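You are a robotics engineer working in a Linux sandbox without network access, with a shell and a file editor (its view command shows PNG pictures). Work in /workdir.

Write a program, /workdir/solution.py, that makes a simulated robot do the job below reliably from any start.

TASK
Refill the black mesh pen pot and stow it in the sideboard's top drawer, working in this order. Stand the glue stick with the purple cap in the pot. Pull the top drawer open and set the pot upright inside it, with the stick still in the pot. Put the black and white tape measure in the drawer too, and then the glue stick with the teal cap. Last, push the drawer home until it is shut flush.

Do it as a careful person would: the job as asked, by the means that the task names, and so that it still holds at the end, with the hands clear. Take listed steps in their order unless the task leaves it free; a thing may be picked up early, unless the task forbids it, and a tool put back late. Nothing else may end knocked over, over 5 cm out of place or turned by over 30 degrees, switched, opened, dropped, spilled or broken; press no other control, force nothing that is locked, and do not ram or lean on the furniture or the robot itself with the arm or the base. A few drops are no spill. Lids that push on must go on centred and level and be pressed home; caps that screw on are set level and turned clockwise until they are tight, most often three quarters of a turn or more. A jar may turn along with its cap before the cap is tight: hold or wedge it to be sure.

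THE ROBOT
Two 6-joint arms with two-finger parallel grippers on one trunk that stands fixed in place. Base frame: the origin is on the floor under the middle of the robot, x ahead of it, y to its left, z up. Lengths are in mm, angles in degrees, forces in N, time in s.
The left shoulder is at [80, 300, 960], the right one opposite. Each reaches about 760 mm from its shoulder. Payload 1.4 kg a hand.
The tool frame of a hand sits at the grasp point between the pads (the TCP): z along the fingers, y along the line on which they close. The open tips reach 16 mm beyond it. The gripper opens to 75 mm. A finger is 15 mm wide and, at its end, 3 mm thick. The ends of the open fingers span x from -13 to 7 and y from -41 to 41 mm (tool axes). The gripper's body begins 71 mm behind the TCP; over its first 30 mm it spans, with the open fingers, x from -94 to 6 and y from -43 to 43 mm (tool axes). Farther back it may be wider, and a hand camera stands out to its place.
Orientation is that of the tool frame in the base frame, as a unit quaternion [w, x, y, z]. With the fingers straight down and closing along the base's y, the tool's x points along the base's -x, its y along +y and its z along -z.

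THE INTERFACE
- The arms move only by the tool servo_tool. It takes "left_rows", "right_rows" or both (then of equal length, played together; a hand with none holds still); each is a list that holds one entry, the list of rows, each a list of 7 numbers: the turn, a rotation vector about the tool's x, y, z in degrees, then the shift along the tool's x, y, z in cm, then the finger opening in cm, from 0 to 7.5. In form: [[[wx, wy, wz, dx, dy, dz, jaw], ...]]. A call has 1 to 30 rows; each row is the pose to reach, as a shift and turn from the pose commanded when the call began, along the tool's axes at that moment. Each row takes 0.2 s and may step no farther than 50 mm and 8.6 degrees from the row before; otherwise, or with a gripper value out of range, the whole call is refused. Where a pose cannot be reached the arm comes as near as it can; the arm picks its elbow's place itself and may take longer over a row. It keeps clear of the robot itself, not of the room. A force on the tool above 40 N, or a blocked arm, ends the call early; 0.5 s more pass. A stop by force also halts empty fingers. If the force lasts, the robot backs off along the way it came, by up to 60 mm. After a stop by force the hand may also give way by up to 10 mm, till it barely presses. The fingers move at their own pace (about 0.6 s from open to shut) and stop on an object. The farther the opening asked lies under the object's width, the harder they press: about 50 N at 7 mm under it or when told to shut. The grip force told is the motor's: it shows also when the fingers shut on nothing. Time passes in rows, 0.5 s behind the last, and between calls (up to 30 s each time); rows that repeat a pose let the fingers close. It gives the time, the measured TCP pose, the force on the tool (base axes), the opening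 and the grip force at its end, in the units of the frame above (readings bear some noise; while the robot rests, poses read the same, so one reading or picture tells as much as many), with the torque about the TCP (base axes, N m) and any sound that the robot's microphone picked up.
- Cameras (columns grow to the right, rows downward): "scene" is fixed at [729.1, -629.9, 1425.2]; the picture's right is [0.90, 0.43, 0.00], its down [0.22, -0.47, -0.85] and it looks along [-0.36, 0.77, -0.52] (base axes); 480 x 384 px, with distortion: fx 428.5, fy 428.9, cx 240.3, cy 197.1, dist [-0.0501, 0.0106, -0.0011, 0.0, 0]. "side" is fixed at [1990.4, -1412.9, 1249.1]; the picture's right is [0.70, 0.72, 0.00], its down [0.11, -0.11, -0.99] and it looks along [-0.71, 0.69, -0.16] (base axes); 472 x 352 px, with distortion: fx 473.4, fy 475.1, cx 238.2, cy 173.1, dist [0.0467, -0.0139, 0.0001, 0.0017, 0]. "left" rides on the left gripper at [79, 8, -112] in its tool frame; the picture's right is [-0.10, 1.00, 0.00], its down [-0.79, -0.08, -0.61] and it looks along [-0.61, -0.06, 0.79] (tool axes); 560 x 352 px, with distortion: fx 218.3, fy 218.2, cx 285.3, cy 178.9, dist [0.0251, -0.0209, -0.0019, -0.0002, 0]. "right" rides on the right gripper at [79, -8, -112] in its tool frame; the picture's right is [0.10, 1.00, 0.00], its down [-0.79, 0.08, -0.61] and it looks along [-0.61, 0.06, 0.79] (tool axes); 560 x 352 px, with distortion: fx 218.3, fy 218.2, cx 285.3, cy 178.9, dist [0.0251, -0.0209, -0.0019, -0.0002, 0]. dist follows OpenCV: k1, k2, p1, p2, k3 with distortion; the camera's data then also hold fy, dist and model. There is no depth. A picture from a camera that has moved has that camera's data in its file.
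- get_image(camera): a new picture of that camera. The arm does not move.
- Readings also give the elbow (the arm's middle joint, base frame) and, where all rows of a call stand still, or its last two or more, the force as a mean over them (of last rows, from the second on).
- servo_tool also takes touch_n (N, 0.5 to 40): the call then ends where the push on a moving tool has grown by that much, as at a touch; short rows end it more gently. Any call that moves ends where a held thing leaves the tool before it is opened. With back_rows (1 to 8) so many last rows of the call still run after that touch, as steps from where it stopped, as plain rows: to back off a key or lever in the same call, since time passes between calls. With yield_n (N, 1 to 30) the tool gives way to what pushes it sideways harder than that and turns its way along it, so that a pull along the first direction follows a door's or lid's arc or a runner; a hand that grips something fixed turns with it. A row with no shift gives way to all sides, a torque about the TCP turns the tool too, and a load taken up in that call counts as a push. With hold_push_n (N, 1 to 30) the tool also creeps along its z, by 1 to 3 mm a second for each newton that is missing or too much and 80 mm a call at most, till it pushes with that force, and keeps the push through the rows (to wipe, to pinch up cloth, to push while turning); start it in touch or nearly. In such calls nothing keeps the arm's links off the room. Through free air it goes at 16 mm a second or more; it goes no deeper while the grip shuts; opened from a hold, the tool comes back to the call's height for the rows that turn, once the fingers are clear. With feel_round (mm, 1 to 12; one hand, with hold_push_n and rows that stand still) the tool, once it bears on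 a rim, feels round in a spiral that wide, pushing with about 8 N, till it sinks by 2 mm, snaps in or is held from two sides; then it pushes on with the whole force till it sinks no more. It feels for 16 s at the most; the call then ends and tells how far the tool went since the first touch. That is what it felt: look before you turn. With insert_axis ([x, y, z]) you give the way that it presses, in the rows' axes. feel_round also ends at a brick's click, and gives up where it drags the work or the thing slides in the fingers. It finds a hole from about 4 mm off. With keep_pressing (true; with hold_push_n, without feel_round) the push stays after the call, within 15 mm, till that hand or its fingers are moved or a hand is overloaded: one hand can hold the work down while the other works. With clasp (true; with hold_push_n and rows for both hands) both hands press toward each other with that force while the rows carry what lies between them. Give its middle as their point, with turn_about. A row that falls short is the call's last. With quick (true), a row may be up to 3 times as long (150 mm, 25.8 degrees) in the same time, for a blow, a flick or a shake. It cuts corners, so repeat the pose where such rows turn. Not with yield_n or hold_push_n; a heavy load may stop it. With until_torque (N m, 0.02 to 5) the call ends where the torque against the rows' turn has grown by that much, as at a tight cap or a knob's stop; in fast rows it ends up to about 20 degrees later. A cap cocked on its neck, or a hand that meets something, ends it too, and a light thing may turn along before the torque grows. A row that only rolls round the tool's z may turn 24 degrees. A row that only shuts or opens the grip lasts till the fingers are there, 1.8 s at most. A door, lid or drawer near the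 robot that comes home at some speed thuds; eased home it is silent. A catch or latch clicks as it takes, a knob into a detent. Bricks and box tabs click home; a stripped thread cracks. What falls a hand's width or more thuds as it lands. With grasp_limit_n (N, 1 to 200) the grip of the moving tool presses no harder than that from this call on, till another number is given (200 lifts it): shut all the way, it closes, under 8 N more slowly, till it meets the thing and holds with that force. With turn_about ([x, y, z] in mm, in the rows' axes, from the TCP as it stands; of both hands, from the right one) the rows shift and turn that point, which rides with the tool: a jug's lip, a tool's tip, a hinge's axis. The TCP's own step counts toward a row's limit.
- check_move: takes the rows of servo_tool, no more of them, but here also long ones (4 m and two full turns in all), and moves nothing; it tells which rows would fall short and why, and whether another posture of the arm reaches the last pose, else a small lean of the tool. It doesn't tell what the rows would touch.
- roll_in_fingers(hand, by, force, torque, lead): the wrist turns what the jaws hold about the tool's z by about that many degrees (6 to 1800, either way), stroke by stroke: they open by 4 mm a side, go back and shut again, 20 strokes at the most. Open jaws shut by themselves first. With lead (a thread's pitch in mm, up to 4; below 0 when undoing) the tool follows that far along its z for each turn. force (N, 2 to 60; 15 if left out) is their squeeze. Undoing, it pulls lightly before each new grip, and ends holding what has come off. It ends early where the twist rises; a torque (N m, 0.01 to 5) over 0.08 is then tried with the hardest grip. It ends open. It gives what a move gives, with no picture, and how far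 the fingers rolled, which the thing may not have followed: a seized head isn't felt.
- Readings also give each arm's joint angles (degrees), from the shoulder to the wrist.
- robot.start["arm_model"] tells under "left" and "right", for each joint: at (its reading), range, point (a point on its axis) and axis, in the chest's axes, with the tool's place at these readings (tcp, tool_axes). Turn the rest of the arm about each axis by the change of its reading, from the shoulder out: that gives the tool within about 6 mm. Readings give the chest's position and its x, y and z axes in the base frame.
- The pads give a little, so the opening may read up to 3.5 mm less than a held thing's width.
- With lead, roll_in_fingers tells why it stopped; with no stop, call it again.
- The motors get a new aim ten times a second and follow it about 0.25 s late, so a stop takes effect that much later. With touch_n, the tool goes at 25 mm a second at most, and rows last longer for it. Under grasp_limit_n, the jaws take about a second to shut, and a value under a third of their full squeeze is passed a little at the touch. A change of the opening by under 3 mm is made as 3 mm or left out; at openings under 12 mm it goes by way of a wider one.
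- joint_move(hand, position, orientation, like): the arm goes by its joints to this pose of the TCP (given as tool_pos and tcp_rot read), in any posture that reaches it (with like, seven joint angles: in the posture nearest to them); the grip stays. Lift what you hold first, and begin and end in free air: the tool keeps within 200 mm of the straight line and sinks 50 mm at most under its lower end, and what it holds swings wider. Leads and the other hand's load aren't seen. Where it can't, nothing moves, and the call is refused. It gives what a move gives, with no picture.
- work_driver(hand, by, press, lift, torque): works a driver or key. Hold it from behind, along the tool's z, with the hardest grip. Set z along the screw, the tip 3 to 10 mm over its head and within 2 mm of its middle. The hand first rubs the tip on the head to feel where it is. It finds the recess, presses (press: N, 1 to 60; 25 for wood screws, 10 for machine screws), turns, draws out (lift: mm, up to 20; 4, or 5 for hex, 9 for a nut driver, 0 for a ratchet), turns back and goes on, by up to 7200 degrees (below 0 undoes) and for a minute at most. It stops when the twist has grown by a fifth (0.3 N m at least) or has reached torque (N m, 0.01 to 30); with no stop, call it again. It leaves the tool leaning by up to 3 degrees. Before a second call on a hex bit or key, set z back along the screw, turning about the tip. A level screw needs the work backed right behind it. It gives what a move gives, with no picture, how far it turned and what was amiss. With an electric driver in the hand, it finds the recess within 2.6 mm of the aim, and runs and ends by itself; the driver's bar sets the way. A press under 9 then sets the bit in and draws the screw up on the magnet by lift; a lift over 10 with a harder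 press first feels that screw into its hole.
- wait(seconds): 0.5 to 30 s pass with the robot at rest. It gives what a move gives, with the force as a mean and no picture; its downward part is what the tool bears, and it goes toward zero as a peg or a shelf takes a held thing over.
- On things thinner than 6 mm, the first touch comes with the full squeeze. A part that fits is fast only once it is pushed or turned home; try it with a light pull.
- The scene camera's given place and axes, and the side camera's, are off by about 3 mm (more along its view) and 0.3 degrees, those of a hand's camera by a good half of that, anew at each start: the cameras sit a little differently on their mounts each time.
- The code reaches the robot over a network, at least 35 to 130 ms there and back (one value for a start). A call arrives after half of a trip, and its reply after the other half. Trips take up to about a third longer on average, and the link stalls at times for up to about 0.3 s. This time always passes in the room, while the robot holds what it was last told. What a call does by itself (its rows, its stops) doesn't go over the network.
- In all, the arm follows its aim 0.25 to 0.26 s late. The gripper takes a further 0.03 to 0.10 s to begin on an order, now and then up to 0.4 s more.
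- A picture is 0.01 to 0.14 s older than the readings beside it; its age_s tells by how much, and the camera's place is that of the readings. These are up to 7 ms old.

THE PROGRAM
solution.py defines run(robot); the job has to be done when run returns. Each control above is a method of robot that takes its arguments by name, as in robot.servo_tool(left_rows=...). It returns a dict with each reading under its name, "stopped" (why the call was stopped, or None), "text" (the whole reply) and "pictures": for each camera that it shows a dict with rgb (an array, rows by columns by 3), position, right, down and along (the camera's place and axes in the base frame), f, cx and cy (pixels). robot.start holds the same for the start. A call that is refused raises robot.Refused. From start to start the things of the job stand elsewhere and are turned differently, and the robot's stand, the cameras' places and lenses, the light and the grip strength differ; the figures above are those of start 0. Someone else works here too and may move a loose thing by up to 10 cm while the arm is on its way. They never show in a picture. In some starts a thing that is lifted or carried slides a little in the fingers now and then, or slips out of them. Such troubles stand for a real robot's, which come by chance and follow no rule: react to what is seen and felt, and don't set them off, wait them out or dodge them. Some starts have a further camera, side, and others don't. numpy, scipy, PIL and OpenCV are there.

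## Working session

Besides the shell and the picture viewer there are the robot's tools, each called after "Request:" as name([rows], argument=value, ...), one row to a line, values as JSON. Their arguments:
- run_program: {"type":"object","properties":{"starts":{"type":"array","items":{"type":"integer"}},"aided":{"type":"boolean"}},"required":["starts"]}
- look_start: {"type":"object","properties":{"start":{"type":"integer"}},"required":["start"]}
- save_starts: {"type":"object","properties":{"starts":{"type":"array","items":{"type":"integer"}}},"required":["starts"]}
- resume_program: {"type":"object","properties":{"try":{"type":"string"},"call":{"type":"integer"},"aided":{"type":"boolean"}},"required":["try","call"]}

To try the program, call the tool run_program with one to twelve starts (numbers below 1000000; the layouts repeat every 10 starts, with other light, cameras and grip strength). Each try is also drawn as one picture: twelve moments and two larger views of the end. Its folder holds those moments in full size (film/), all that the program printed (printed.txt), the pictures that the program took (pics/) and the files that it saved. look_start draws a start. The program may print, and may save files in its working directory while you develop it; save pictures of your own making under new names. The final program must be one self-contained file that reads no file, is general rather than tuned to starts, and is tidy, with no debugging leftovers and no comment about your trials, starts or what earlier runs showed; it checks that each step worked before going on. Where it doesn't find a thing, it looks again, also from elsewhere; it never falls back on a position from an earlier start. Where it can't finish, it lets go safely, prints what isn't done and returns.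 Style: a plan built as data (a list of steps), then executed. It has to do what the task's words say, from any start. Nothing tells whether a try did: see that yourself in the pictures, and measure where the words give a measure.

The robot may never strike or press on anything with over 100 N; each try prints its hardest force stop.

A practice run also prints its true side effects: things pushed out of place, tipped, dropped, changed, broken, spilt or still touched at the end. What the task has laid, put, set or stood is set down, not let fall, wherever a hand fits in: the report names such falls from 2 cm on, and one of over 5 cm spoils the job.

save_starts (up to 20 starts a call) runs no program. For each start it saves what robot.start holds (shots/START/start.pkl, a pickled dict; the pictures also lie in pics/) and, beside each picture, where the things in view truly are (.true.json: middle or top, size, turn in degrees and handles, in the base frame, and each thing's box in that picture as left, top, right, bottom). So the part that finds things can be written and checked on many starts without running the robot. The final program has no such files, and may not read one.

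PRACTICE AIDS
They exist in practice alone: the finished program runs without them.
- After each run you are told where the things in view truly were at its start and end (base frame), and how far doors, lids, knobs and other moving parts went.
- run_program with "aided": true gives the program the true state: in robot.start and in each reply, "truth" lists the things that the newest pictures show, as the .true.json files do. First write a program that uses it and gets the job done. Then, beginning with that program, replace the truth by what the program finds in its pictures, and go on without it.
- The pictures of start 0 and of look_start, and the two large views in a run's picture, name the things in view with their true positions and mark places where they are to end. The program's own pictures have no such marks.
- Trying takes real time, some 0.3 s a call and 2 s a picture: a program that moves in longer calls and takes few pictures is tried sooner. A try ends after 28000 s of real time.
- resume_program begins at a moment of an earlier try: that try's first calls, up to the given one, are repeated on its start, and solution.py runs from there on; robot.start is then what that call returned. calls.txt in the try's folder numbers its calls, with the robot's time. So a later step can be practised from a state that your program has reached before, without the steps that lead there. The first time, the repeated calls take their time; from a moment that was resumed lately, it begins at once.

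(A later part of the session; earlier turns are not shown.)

Request:
run_program(starts=[110,111,112,113,114,115,116,117,118,119], aided=true)

```text
start 110: the program ran to its end; ended at 310 s after 186 calls; force stops 0; side effects: none; picture: runs/020_start110/film.png
truly, at the start (base frame, mm): glue stick middle [565.0, 477.0, 848.0], turned -44.0 degrees; pen pot middle [601.0, 255.0, 849.0], turned 120.0 degrees; top craft sideboard drawer middle [675.0, 180.0, 630.0], slid to 0.0 (shut 0.0, open 308.0); tape measure middle [322.0, 447.0, 833.0], turned -5.0 degrees; glue stick middle [466.0, 487.0, 848.0], turned 131.0 degrees; sponge middle [445.0, 332.0, 816.0]; spray bottle trigger middle [603.0, 542.0, 1025.0], turned to -0.0 degrees (shut 0.0, open 20.0); spray bottle middle [629.0, 516.0, 935.0], turned -45.0 degrees
truly, at the end (base frame, mm): glue stick middle [750.0, 128.0, 628.0], turned -165.0 degrees; pen pot middle [741.0, 124.0, 624.0], turned 38.0 degrees; top craft sideboard drawer middle [675.0, 180.0, 630.0], slid to -0.0 (shut 0.0, open 308.0); tape measure middle [676.0, 207.0, 609.0], turned -65.0 degrees; glue stick middle [617.0, 183.0, 624.0], turned 80.0 degrees; sponge middle [445.0, 332.0, 816.0]; spray bottle trigger middle [603.0, 542.0, 1025.0], turned to -0.0 degrees (shut 0.0, open 20.0); spray bottle middle [629.0, 516.0, 935.0], turned -45.0 degrees
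truly, parts that move: top craft sideboard drawer slides from 0 (shut) to 308 (open) mm: 0 at the start, 0 to 264.4 on the way, -0 at the end; spray bottle trigger turns from 0 (shut) to 20 (open) degrees: -0 at the start, -0 to -0 on the way, -0 at the end; hot glue stick slides from 0 (shut) to 29 (open) mm: 0 at the start, 0 to 0 on the way, 0 at the end; glue gun switch slides from 0 (shut) to 10 (open) mm: 0 at the start, 0 to 0 on the way, 0 at the end; glue gun trigger slides from 0 (shut) to 10 (open) mm: -0 at the start, -0 to -0 on the way, -0 at the end; middle craft sideboard drawer slides from 0 (shut) to 308 (open) mm: 0 at the start, 0 to 0 on the way, 0 at the end; craft scale tare button slides from 0 (shut) to 2 (open) mm: -0 at the start, -0 to -0 on the way, -0 at the end; left craft sideboard door turns from 0 (shut) to 108 (open) degrees: 0 at the start, 0 to 0 on the way, 0 at the end

start 111: the program ran to its end; ended at 500 s after 237 calls; force stops 0; side effects: none; picture: runs/020_start111/film.png
truly, at the start (base frame, mm): glue stick middle [596.0, 360.0, 848.0], turned 125.0 degrees; pen pot middle [489.0, 289.0, 849.0], turned -114.0 degrees; top craft sideboard drawer middle [639.0, 215.0, 630.0], slid to 0.0 (shut 0.0, open 308.0); tape measure middle [313.0, 517.0, 833.0], turned 53.0 degrees; glue stick middle [408.0, 554.0, 848.0], turned -158.0 degrees; sponge middle [410.0, 368.0, 816.0]; spray bottle trigger middle [568.0, 577.0, 1025.0], turned to -0.0 degrees (shut 0.0, open 20.0); spray bottle middle [594.0, 552.0, 935.0], turned -45.0 degrees
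truly, at the end (base frame, mm): glue stick middle [528.0, -52.0, 628.0], turned 67.0 degrees; pen pot middle [522.0, -51.0, 624.0], turned -173.0 degrees; top craft sideboard drawer middle [467.0, 43.0, 630.0], slid to 243.5 (shut 0.0, open 308.0); top craft sideboard drawer inside top [508.0, 83.0, 576.0], turned -45.0 degrees; tape measure middle [313.0, 517.0, 833.0], turned 53.0 degrees; glue stick middle [408.0, 554.0, 848.0], turned -158.0 degrees; sponge middle [410.0, 368.0, 816.0]; spray bottle trigger middle [568.0, 577.0, 1025.0], turned to -0.0 degrees (shut 0.0, open 20.0); spray bottle middle [594.0, 552.0, 935.0], turned -45.0 degrees
truly, parts that move: top craft sideboard drawer slides from 0 (shut) to 308 (open) mm: 0 at the start, 0 to 243.5 on the way, 243.5 at the end; spray bottle trigger turns from 0 (shut) to 20 (open) degrees: -0 at the start, -0 to -0 on the way, -0 at the end; hot glue stick slides from 0 (shut) to 29 (open) mm: 0 at the start, 0 to 0 on the way, 0 at the end; glue gun switch slides from 0 (shut) to 10 (open) mm: 0 at the start, 0 to 0 on the way, 0 at the end; glue gun trigger slides from 0 (shut) to 10 (open) mm: -0 at the start, -0 to -0 on the way, -0 at the end; middle craft sideboard drawer slides from 0 (shut) to 308 (open) mm: 0 at the start, 0 to 0 on the way, 0 at the end
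put the tape measure in the drawer: cannot get hold of the tape
put the tape measure in the drawer: cannot get hold of the tape
put the tape measure in the drawer: cannot get hold of the tape
put the tape measure in the drawer: cannot get hold of the tape
put the tape measure in the drawer: cannot get hold of the tape
put the tape measure in the drawer: cannot get hold of the tape
Not done: put the tape measure in the drawer; put the teal glue stick in the drawer; push the drawer shut; take the hands clear

start 112: the program ran to its end; ended at 299 s after 173 calls; force stops 0; side effects: none; picture: runs/020_start112/film.png
truly, at the start (base frame, mm): glue stick middle [554.0, 366.0, 848.0], turned 100.0 degrees; pen pot middle [485.0, 286.0, 849.0], turned -142.0 degrees; top craft sideboard drawer middle [604.0, 250.0, 630.0], slid to 0.0 (shut 0.0, open 308.0); tape measure middle [362.0, 511.0, 833.0], turned 62.0 degrees; glue stick middle [342.0, 582.0, 848.0], turned -118.0 degrees; sponge middle [375.0, 403.0, 816.0]; spray bottle trigger middle [533.0, 613.0, 1025.0], turned to -0.0 degrees (shut 0.0, open 20.0); spray bottle middle [559.0, 587.0, 935.0], turned -45.0 degrees; tip of the white bud sprig middle [383.0, -719.0, 726.0], turned to -0.0 degrees (shut 0.0, open 30.0)
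truly, at the end (base frame, mm): glue stick middle [663.0, 171.0, 628.0], turned 30.0 degrees; pen pot middle [662.0, 166.0, 624.0], turned 167.0 degrees; top craft sideboard drawer middle [604.0, 250.0, 630.0], slid to -0.0 (shut 0.0, open 308.0); tape measure middle [621.0, 261.0, 609.0], turned -13.0 degrees; glue stick middle [531.0, 255.0, 624.0], turned 178.0 degrees; sponge middle [375.0, 403.0, 816.0]; spray bottle trigger middle [533.0, 613.0, 1025.0], turned to -0.0 degrees (shut 0.0, open 20.0); spray bottle middle [559.0, 587.0, 935.0], turned -45.0 degrees
truly, parts that move: top craft sideboard drawer slides from 0 (shut) to 308 (open) mm: 0 at the start, 0 to 260.3 on the way, -0 at the end; spray bottle trigger turns from 0 (shut) to 20 (open) degrees: -0 at the start, -0 to -0 on the way, -0 at the end; tip of the white bud sprig turns from 0 (shut) to 30 (open) degrees: -0 at the start, -0 to -0 on the way, -0 at the end; hot glue stick slides from 0 (shut) to 29 (open) mm: 0 at the start, 0 to 0 on the way, 0 at the end; glue gun switch slides from 0 (shut) to 10 (open) mm: 0 at the start, 0 to 0 on the way, 0 at the end; glue gun trigger slides from 0 (shut) to 10 (open) mm: -0 at the start, -0 to -0 on the way, -0 at the end; middle craft sideboard drawer slides from 0 (shut) to 308 (open) mm: 0 at the start, 0 to 0 on the way, 0 at the end; craft scale tare button slides from 0 (shut) to 2 (open) mm: -0 at the start, -0 to -0 on the way, -0 at the end

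start 113: the program ran to its end; ended at 332 s after 192 calls; force stops 0; side effects: none; picture: runs/020_start113/film.png
truly, at the start (base frame, mm): glue stick middle [506.0, 390.0, 848.0], turned -155.0 degrees; pen pot middle [526.0, 212.0, 849.0], turned 141.0 degrees; top craft sideboard drawer middle [675.0, 180.0, 630.0], slid to 0.0 (shut 0.0, open 308.0); tape measure middle [271.0, 517.0, 833.0], turned -173.0 degrees; glue stick middle [492.0, 498.0, 848.0], turned -178.0 degrees; sponge middle [445.0, 332.0, 816.0]; spray bottle trigger middle [603.0, 542.0, 1025.0], turned to -0.0 degrees (shut 0.0, open 20.0); spray bottle middle [629.0, 516.0, 935.0], turned -45.0 degrees
truly, at the end (base frame, mm): glue stick middle [727.0, 106.0, 628.0], turned -171.0 degrees; pen pot middle [730.0, 101.0, 624.0], turned 147.0 degrees; top craft sideboard drawer middle [675.0, 180.0, 630.0], slid to -0.0 (shut 0.0, open 308.0); tape measure middle [663.0, 207.0, 609.0], turned 120.0 degrees; glue stick middle [620.0, 189.0, 624.0], turned 74.0 degrees; sponge middle [445.0, 332.0, 816.0]; spray bottle trigger middle [603.0, 542.0, 1025.0], turned to -0.0 degrees (shut 0.0, open 20.0); spray bottle middle [629.0, 516.0, 935.0], turned -45.0 degrees
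truly, parts that move: top craft sideboard drawer slides from 0 (shut) to 308 (open) mm: 0 at the start, 0 to 250.9 on the way, -0 at the end; spray bottle trigger turns from 0 (shut) to 20 (open) degrees: -0 at the start, -0 to -0 on the way, -0 at the end; hot glue stick slides from 0 (shut) to 29 (open) mm: 0 at the start, 0 to 0 on the way, 0 at the end; glue gun switch slides from 0 (shut) to 10 (open) mm: 0 at the start, 0 to 0 on the way, 0 at the end; glue gun trigger slides from 0 (shut) to 10 (open) mm: -0 at the start, -0 to -0 on the way, -0 at the end; middle craft sideboard drawer slides from 0 (shut) to 308 (open) mm: 0 at the start, 0 to 0 on the way, 0 at the end; left craft sideboard door turns from 0 (shut) to 108 (open) degrees: 0 at the start, 0 to 0 on the way, 0 at the end

start 114: the program ran to its end; ended at 316 s after 181 calls; force stops 0; side effects: none; picture: runs/020_start114/film.png
truly, at the start (base frame, mm): glue stick middle [636.0, 395.0, 848.0], turned -59.0 degrees; pen pot middle [531.0, 166.0, 849.0], turned -38.0 degrees; top craft sideboard drawer middle [675.0, 180.0, 630.0], slid to 0.0 (shut 0.0, open 308.0); tape measure middle [373.0, 480.0, 833.0], turned 158.0 degrees; glue stick middle [521.0, 411.0, 848.0], turned 175.0 degrees; sponge middle [445.0, 332.0, 816.0]; spray bottle trigger middle [603.0, 542.0, 1025.0], turned to -0.0 degrees (shut 0.0, open 20.0); spray bottle middle [629.0, 516.0, 935.0], turned -45.0 degrees
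truly, at the end (base frame, mm): glue stick middle [735.0, 111.0, 628.0], turned -155.0 degrees; pen pot middle [728.0, 108.0, 624.0], turned -88.0 degrees; top craft sideboard drawer middle [675.0, 180.0, 630.0], slid to -0.0 (shut 0.0, open 308.0); tape measure middle [683.0, 205.0, 609.0], turned 114.0 degrees; glue stick middle [622.0, 197.0, 624.0], turned 136.0 degrees; sponge middle [445.0, 332.0, 816.0]; spray bottle trigger middle [603.0, 542.0, 1025.0], turned to -0.0 degrees (shut 0.0, open 20.0); spray bottle middle [629.0, 516.0, 935.0], turned -45.0 degrees
truly, parts that move: top craft sideboard drawer slides from 0 (shut) to 308 (open) mm: 0 at the start, 0 to 268.6 on the way, -0 at the end; spray bottle trigger turns from 0 (shut) to 20 (open) degrees: -0 at the start, -0 to -0 on the way, -0 at the end; glue gun trigger slides from 0 (shut) to 10 (open) mm: -0 at the start, -0 to -0 on the way, -0 at the end; hot glue stick slides from 0 (shut) to 29 (open) mm: 0 at the start, 0 to 0 on the way, 0 at the end; glue gun switch slides from 0 (shut) to 10 (open) mm: 0 at the start, 0 to 0 on the way, 0 at the end; middle craft sideboard drawer slides from 0 (shut) to 308 (open) mm: 0 at the start, 0 to 0 on the way, 0 at the end; left craft sideboard door turns from 0 (shut) to 108 (open) degrees: 0 at the start, 0 to 0 on the way, 0 at the end

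start 115: the program ran to its end; ended at 311 s after 182 calls; force stops 0; side effects: none; picture: runs/020_start115/film.png
truly, at the start (base frame, mm): glue stick middle [482.0, 421.0, 848.0], turned -102.0 degrees; pen pot middle [527.0, 244.0, 849.0], turned -132.0 degrees; top craft sideboard drawer middle [639.0, 215.0, 630.0], slid to 0.0 (shut 0.0, open 308.0); tape measure middle [396.0, 527.0, 833.0], turned 91.0 degrees; glue stick middle [525.0, 371.0, 848.0], turned 1.0 degrees; sponge middle [410.0, 368.0, 816.0]; spray bottle trigger middle [568.0, 577.0, 1025.0], turned to -0.0 degrees (shut 0.0, open 20.0); spray bottle middle [594.0, 552.0, 935.0], turned -45.0 degrees
truly, at the end (base frame, mm): glue stick middle [681.0, 128.0, 628.0], turned -87.0 degrees; pen pot middle [687.0, 134.0, 624.0], turned -150.0 degrees; top craft sideboard drawer middle [639.0, 215.0, 630.0], slid to -0.0 (shut 0.0, open 308.0); tape measure middle [638.0, 228.0, 609.0], turned -48.0 degrees; glue stick middle [577.0, 229.0, 624.0], turned -91.0 degrees; sponge middle [410.0, 368.0, 816.0]; spray bottle trigger middle [568.0, 577.0, 1025.0], turned to -0.0 degrees (shut 0.0, open 20.0); spray bottle middle [594.0, 552.0, 935.0], turned -45.0 degrees
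truly, parts that move: top craft sideboard drawer slides from 0 (shut) to 308 (open) mm: 0 at the start, 0 to 254.3 on the way, -0 at the end; spray bottle trigger turns from 0 (shut) to 20 (open) degrees: -0 at the start, -0 to -0 on the way, -0 at the end; hot glue stick slides from 0 (shut) to 29 (open) mm: 0 at the start, 0 to 0 on the way, 0 at the end; glue gun switch slides from 0 (shut) to 10 (open) mm: 0 at the start, 0 to 0 on the way, 0 at the end; glue gun trigger slides from 0 (shut) to 10 (open) mm: -0 at the start, -0 to -0 on the way, -0 at the end; middle craft sideboard drawer slides from 0 (shut) to 308 (open) mm: 0 at the start, 0 to 0 on the way, 0 at the end; craft scale tare button slides from 0 (shut) to 2 (open) mm: -0 at the start, -0 to -0 on the way, -0 at the end

start 116: the program ran to its end; ended at 284 s after 164 calls; force stops 0; side effects: pen pot tipped; pen pot was dropped, not set down; pen pot was let fall 8 cm into its place; picture: runs/020_start116/film.png
truly, at the start (base frame, mm): glue stick middle [418.0, 499.0, 848.0], turned 66.0 degrees; pen pot middle [469.0, 291.0, 849.0], turned -142.0 degrees; top craft sideboard drawer middle [604.0, 250.0, 630.0], slid to 0.0 (shut 0.0, open 308.0); tape measure middle [210.0, 543.0, 833.0], turned -162.0 degrees; glue stick middle [377.0, 573.0, 848.0], turned -82.0 degrees; sponge middle [375.0, 403.0, 816.0]; spray bottle trigger middle [533.0, 613.0, 1025.0], turned to -0.0 degrees (shut 0.0, open 20.0); spray bottle middle [559.0, 587.0, 935.0], turned -45.0 degrees
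truly, at the end (base frame, mm): glue stick middle [474.0, 397.0, 815.0], turned -11.0 degrees; pen pot middle [465.0, 377.0, 839.0], turned 165.0 degrees; top craft sideboard drawer middle [428.0, 74.0, 630.0], slid to 248.7 (shut 0.0, open 308.0); top craft sideboard drawer inside top [469.0, 115.0, 576.0], turned -45.0 degrees; tape measure middle [210.0, 543.0, 833.0], turned -162.0 degrees; glue stick middle [377.0, 573.0, 848.0], turned -82.0 degrees; sponge middle [375.0, 403.0, 816.0]; spray bottle trigger middle [533.0, 613.0, 1025.0], turned to -0.0 degrees (shut 0.0, open 20.0); spray bottle middle [559.0, 587.0, 935.0], turned -45.0 degrees
truly, parts that move: top craft sideboard drawer slides from 0 (shut) to 308 (open) mm: 0 at the start, 0 to 248.7 on the way, 248.7 at the end; spray bottle trigger turns from 0 (shut) to 20 (open) degrees: -0 at the start, -0 to -0 on the way, -0 at the end; glue gun trigger slides from 0 (shut) to 10 (open) mm: -0 at the start, -0 to -0 on the way, -0 at the end; glue gun switch slides from 0 (shut) to 10 (open) mm: 0 at the start, 0 to 0 on the way, 0 at the end; hot glue stick slides from 0 (shut) to 29 (open) mm: 0 at the start, 0 to 0 on the way, 0 at the end; middle craft sideboard drawer slides from 0 (shut) to 308 (open) mm: 0 at the start, 0 to 0 on the way, 0 at the end
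set the pot in the drawer: the pot slipped out of the fingers
cannot find the pot
set the pot in the drawer: the check failed
cannot find the pot
set the pot in the drawer: the check failed
cannot find the pot
set the pot in the drawer: the check failed
cannot find the pot
set the pot in the drawer: the check failed
cannot find the pot
set the pot in the drawer: the check failed
Not done: set the pot in the drawer; put the tape measure in the drawer; put the teal glue stick in the drawer; push the drawer shut; take the hands clear

start 117: the program ran to its end; ended at 325 s after 184 calls; force stops 0; side effects: none; picture: runs/020_start117/film.png
truly, at the start (base frame, mm): glue stick middle [528.0, 493.0, 848.0], turned -143.0 degrees; pen pot middle [602.0, 397.0, 849.0], turned -37.0 degrees; top craft sideboard drawer middle [675.0, 250.0, 630.0], slid to 0.0 (shut 0.0, open 308.0); tape measure middle [274.0, 526.0, 833.0], turned -75.0 degrees; glue stick middle [411.0, 554.0, 848.0], turned 87.0 degrees; sponge middle [445.0, 403.0, 816.0]; spray bottle trigger middle [603.0, 613.0, 1025.0], turned to -0.0 degrees (shut 0.0, open 20.0); spray bottle middle [629.0, 587.0, 935.0], turned -45.0 degrees
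truly, at the end (base frame, mm): glue stick middle [741.0, 184.0, 628.0], turned 152.0 degrees; pen pot middle [743.0, 182.0, 624.0], turned -113.0 degrees; top craft sideboard drawer middle [675.0, 250.0, 630.0], slid to -0.0 (shut 0.0, open 308.0); tape measure middle [680.0, 264.0, 609.0], turned 121.0 degrees; glue stick middle [619.0, 261.0, 624.0], turned 32.0 degrees; sponge middle [445.0, 403.0, 816.0]; spray bottle trigger middle [603.0, 613.0, 1025.0], turned to -0.0 degrees (shut 0.0, open 20.0); spray bottle middle [629.0, 587.0, 935.0], turned -45.0 degrees
truly, parts that move: top craft sideboard drawer slides from 0 (shut) to 308 (open) mm: 0 at the start, 0 to 269 on the way, -0 at the end; spray bottle trigger turns from 0 (shut) to 20 (open) degrees: -0 at the start, -0 to -0 on the way, -0 at the end; hot glue stick slides from 0 (shut) to 29 (open) mm: 0 at the start, 0 to 0 on the way, 0 at the end; glue gun switch slides from 0 (shut) to 10 (open) mm: 0 at the start, 0 to 0 on the way, 0 at the end; glue gun trigger slides from 0 (shut) to 10 (open) mm: -0 at the start, -0 to -0 on the way, -0 at the end; middle craft sideboard drawer slides from 0 (shut) to 308 (open) mm: 0 at the start, 0 to 0 on the way, 0 at the end; craft scale tare button slides from 0 (shut) to 2 (open) mm: -0 at the start, -0 to -0 on the way, -0 at the end; left craft sideboard door turns from 0 (shut) to 108 (open) degrees: 0 at the start, 0 to 0 on the way, 0 at the end

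start 118: the program ran to its end; ended at 305 s after 185 calls; force stops 0; side effects: none; picture: runs/020_start118/film.png
truly, at the start (base frame, mm): glue stick middle [450.0, 302.0, 848.0], turned 121.0 degrees; pen pot middle [542.0, 224.0, 849.0], turned 46.0 degrees; top craft sideboard drawer middle [639.0, 215.0, 630.0], slid to 0.0 (shut 0.0, open 308.0); tape measure middle [230.0, 545.0, 833.0], turned -92.0 degrees; glue stick middle [363.0, 474.0, 848.0], turned 101.0 degrees; sponge middle [410.0, 368.0, 816.0]; spray bottle trigger middle [568.0, 577.0, 1025.0], turned to -0.0 degrees (shut 0.0, open 20.0); spray bottle middle [594.0, 552.0, 935.0], turned -45.0 degrees
truly, at the end (base frame, mm): glue stick middle [678.0, 121.0, 628.0], turned 123.0 degrees; pen pot middle [687.0, 121.0, 624.0], turned 36.0 degrees; top craft sideboard drawer middle [639.0, 215.0, 630.0], slid to -0.0 (shut 0.0, open 308.0); tape measure middle [646.0, 216.0, 609.0], turned 121.0 degrees; glue stick middle [570.0, 220.0, 624.0], turned 37.0 degrees; sponge middle [410.0, 368.0, 816.0]; spray bottle trigger middle [568.0, 577.0, 1025.0], turned to -0.0 degrees (shut 0.0, open 20.0); spray bottle middle [594.0, 552.0, 935.0], turned -45.0 degrees
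truly, parts that move: top craft sideboard drawer slides from 0 (shut) to 308 (open) mm: 0 at the start, 0 to 247.7 on the way, -0 at the end; spray bottle trigger turns from 0 (shut) to 20 (open) degrees: -0 at the start, -0 to -0 on the way, -0 at the end; hot glue stick slides from 0 (shut) to 29 (open) mm: 0 at the start, 0 to 0 on the way, 0 at the end; glue gun switch slides from 0 (shut) to 10 (open) mm: 0 at the start, 0 to 0 on the way, 0 at the end; glue gun trigger slides from 0 (shut) to 10 (open) mm: -0 at the start, -0 to -0 on the way, -0 at the end; middle craft sideboard drawer slides from 0 (shut) to 308 (open) mm: 0 at the start, 0 to 0 on the way, 0 at the end; craft scale tare button slides from 0 (shut) to 2 (open) mm: -0 at the start, -0 to -0 on the way, -0 at the end; left craft sideboard door turns from 0 (shut) to 108 (open) degrees: 0 at the start, 0 to 0 on the way, 0 at the end

start 119: the program ran to its end; ended at 316 s after 181 calls; force stops 0; side effects: none; picture: runs/020_start119/film.png
truly, at the start (base frame, mm): glue stick middle [440.0, 457.0, 848.0], turned -62.0 degrees; pen pot middle [563.0, 206.0, 849.0], turned 41.0 degrees; top craft sideboard drawer middle [675.0, 180.0, 630.0], slid to 0.0 (shut 0.0, open 308.0); tape measure middle [277.0, 507.0, 833.0], turned 55.0 degrees; glue stick middle [366.0, 469.0, 848.0], turned -103.0 degrees; sponge middle [445.0, 332.0, 816.0]; spray bottle trigger middle [603.0, 542.0, 1025.0], turned to -0.0 degrees (shut 0.0, open 20.0)
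truly, at the end (base frame, mm): glue stick middle [731.0, 117.0, 628.0], turned -63.0 degrees; pen pot middle [742.0, 109.0, 624.0], turned 35.0 degrees; top craft sideboard drawer middle [675.0, 180.0, 630.0], slid to -0.0 (shut 0.0, open 308.0); tape measure middle [688.0, 196.0, 609.0], turned -63.0 degrees; glue stick middle [610.0, 223.0, 624.0], turned -153.0 degrees; sponge middle [445.0, 332.0, 816.0]; spray bottle trigger middle [603.0, 542.0, 1025.0], turned to -0.0 degrees (shut 0.0, open 20.0); spray bottle middle [629.0, 516.0, 935.0], turned -45.0 degrees
truly, parts that move: top craft sideboard drawer slides from 0 (shut) to 308 (open) mm: 0 at the start, 0 to 258.9 on the way, -0 at the end; spray bottle trigger turns from 0 (shut) to 20 (open) degrees: -0 at the start, -0 to -0 on the way, -0 at the end; glue gun trigger slides from 0 (shut) to 10 (open) mm: -0 at the start, -0 to -0 on the way, -0 at the end; hot glue stick slides from 0 (shut) to 29 (open) mm: 0 at the start, 0 to 0 on the way, 0 at the end; glue gun switch slides from 0 (shut) to 10 (open) mm: 0 at the start, 0 to 0 on the way, 0 at the end; middle craft sideboard drawer slides from 0 (shut) to 308 (open) mm: 0 at the start, 0 to 0 on the way, 0 at the end; left craft sideboard door turns from 0 (shut) to 108 (open) degrees: 0 at the start, 0 to 0 on the way, 0 at the end
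```

```bash
cd /workdir && grep -a -v '   T ' runs/020_start111/log.txt | cut -c1-230 | awk '/=== stow \(tape/{f=1} f' | head -24; echo; grep -a -v '   T [gt]' runs/020_start116/log.txt | cut -c1-250 | awk '/=== stow \(pot/{f=1} f' | grep -v 'spot (t' | head -42
```

```text
=== stow (tape,(10,180))
> pick (tape,.)
 < plan_grasp (tape,.) ((tape,form,33.0,50,0,46),True) 
 > travel (left,[444.6 23.1 950.0 33.0 50.0 0.0])
  l #94 t159 aim [444.6 23.1 950.0 33.0 50.0 0.0] err [0.4 1.1 1.1] F [-2.7 4.7 -1.2] w72.2  
 > look_over (tape)
  snap 19 left
  < spot (tape,.,[502.5 11.5 800.0 502.5 16.5 800.0]) False S([642.5 151.5 800.0] yaw33 tilt0 q0.85) raw S([587.4 135.0 788.3] yaw47 tilt1 q0.49) droop [-1.2 -1.1 0.9]
  > seek (tape)
   > travel (left,[270.0 390.0 1040.0 20.0 20.0 0.0])
    l #96 t163 aim [270.0 390.0 1040.0 20.0 20.0 0.0] err [-0.7 0.2 -1.7] F [-1.1 -1.4 -2.5] w72.2  
   > travel (right,[270.0 -390.0 1040.0 -20.0 20.0 0.0])
   snap 20 scene
   < spot (tape,.,[46.2 603.4 800.0 50.4 607.6 800.0]) True S([647.2 151.7 800.0] yaw36 tilt0 q0.86) raw S([647.2 151.7 800.0] yaw36 tilt0 q0.86) droop [-1.2 -1.1 0.9]
 < look_over  False 
 < plan_grasp (tape,.) ((tape,form,35.6,50,0,46),True) 
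 > travel (left,[455.4 14.4 950.0 35.6 50.0 0.0])
  l #98 t168 aim [455.4 14.4 950.0 35.6 50.0 0.0] err [-0.2 1.8 2.2] F [-2.5 6.2 -1.6] w72.2  
 > look_over (tape)
  snap 21 left
  < spot (tape,.,[507.2 11.7 800.0 507.2 16.7 800.0]) False S([647.2 151.7 800.0] yaw36 tilt0 q0.86) raw S([649.1 174.7 786.7] yaw50 tilt1 q0.52) droop [-1.2 -1.1 0.9]
  > seek (tape)
   > travel (left,[270.0 390.0 1040.0 20.0 20.0 0.0])
    l #100 t173 aim [270.0 390.0 1040.0 20.0 20.0 0.0] err [0.0 -0.2 -1.9] F [-3.9 -2.1 -4.8] w72.2  

=== stow (pot,(100,135))
> pick (pot,.)
 < plan_grasp (pot,.) ((pot,form,-31.1,20,42,91),True) 
 > travel (left,[463.1 339.6 952.1 -31.1 20.0 0.0])
  l #67 t117 aim [463.1 339.6 952.1 -31.1 20.0 0.0] err [-1.7 0.3 -0.0] F [-7.1 -2.1 -2.5] w28.1  
 > look_over (pot)
  snap 16 left
     T pen pot [469.0, 290.0, 849.0] tilt 0 z [800.0, 898.0]
  < spot (pot,.,[320.3 152.3 800.0 320.3 157.3 800.0]) True S([464.2 295.5 799.8] yaw144 tilt0 q0.66) raw S([465.8 292.7 800.7] yaw144 tilt1 q0.66) droop [-2.4 1.1 0.8]
  < spot_stick_in_pot (.) True [-3.9 -1.0 0.0] raw S([473.2 277.2 805.1] yaw1 tilt14 q0.85)
 < look_over  True 
 < plan_grasp (pot,.) ((pot,form,-20.6,20,42,91),True) 
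 > close_in ((pot,form,-20.6,20,42,91))
  > travel (left,[479.0 334.8 940.8 -20.6 20.0 0.0])
   l #69 t122 aim [479.0 334.8 940.8 -20.6 20.0 0.0] err [-3.3 0.2 0.7] F [-4.9 -0.3 -2.1] w28.1  
  l #70 t123 aim [479.0 334.8 928.8 -20.6 20.0 0.0] err [0.7 0.5 4.9] F [-0.8 1.0 1.5] w28.1  
  l #71 t124 aim [478.3 334.2 924.0 -20.6 20.0 0.0] err [0.7 0.9 4.5] F [-0.8 1.5 0.3] w28.1  
  snap 17 left
     T pen pot [469.0, 290.0, 849.0] tilt 0 z [800.0, 898.0]
  < spot (pot,.,[444.2 275.5 800.0 444.2 280.5 800.0],0.4,form) True S([462.0 294.6 805.3] yaw154 tilt0 q0.53) raw S([462.5 299.4 803.8] yaw154 tilt2 q0.53) droop [-2.4 1.1 0.8]
  l #73 t127 aim [476.8 333.9 896.3 -20.6 20.0 0.0] err [1.0 0.7 5.9] F [0.8 0.2 1.8] w28.1  
  l #74 t128 aim [475.7 333.3 890.4 -20.6 20.0 0.0] err [0.7 0.4 5.1] F [1.7 0.5 2.3] w28.1  
  snap 18 left
     T pen pot [469.0, 290.0, 849.0] tilt 0 z [800.0, 898.0]
  < spot (pot,.,[442.0 274.6 800.0 442.0 279.6 800.0],0.4,form) True S([469.5 286.3 792.3] yaw150 tilt0 q0.53) raw S([470.9 283.3 793.6] yaw150 tilt2 q0.53) droop [-2.4 1.1 0.8]
  l #76 t130 aim [484.3 325.6 883.3 -20.6 20.0 0.0] err [-3.6 1.3 0.3] F [-4.8 0.1 0.6] w28.1  
  l #77 t131 aim [487.9 324.2 882.9 -20.6 20.0 0.0] err [-2.9 0.4 0.1] F [-4.4 -0.2 -0.3] w28.1  
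  snap 19 left
     T pen pot [469.0, 290.0, 849.0] tilt 0 z [800.0, 898.0]
  < spot (pot,.,[449.5 266.3 800.0 449.5 271.3 800.0],0.4,form) True S([469.5 285.8 793.9] yaw149 tilt0 q0.50) raw S([470.5 283.7 794.7] yaw149 tilt2 q0.50) droop [-2.4 1.1 0.8]
 < close_in  True 
 l #79 t133 aim [487.9 324.2 882.9 -20.6 20.0 0.0] err [-2.0 0.6 0.6] F [-4.3 -0.4 0.0] w4.6  
 l #80 t135 aim [487.9 324.2 912.9 -20.6 20.0 0.0] err [-4.6 0.6 -11.7] F [-1.5 0.4 -2.9] w4.6   H[glu [13.7 -37.4 27.7]/3] H[pen [9.0 -37.1 33.5]/3]
 joint_move
 l #82 t138 aim [458.0 322.5 1012.9 -20.6 20.0 0.0] err [2.2 1.3 -13.4] F [-0.7 -0.8 -0.1] w0.0  stopped in row 7 (left hand): the held thing left the tool; the commanded pose is now the measured one RESYNC
 l #83 t140 aim [460.3 323.7 999.4 -20.6 19.3 -0.2] err [-0.1 0.1 0.1] F [0.5 1.0 -0.5] w0.0  
 !! TROUBLE the pot slipped out of the fingers
=== stow (pot,(100,135))
> pick (pot,.)
 > seek (pot)
  > travel (left,[270.0 390.0 1040.0 20.0 20.0 0.0])
   l #84 t142 aim [270.0 390.0 1040.0 20.0 20.0 0.0] err [2.5 0.3 0.2] F [1.7 -0.9 1.8] w0.0  
```

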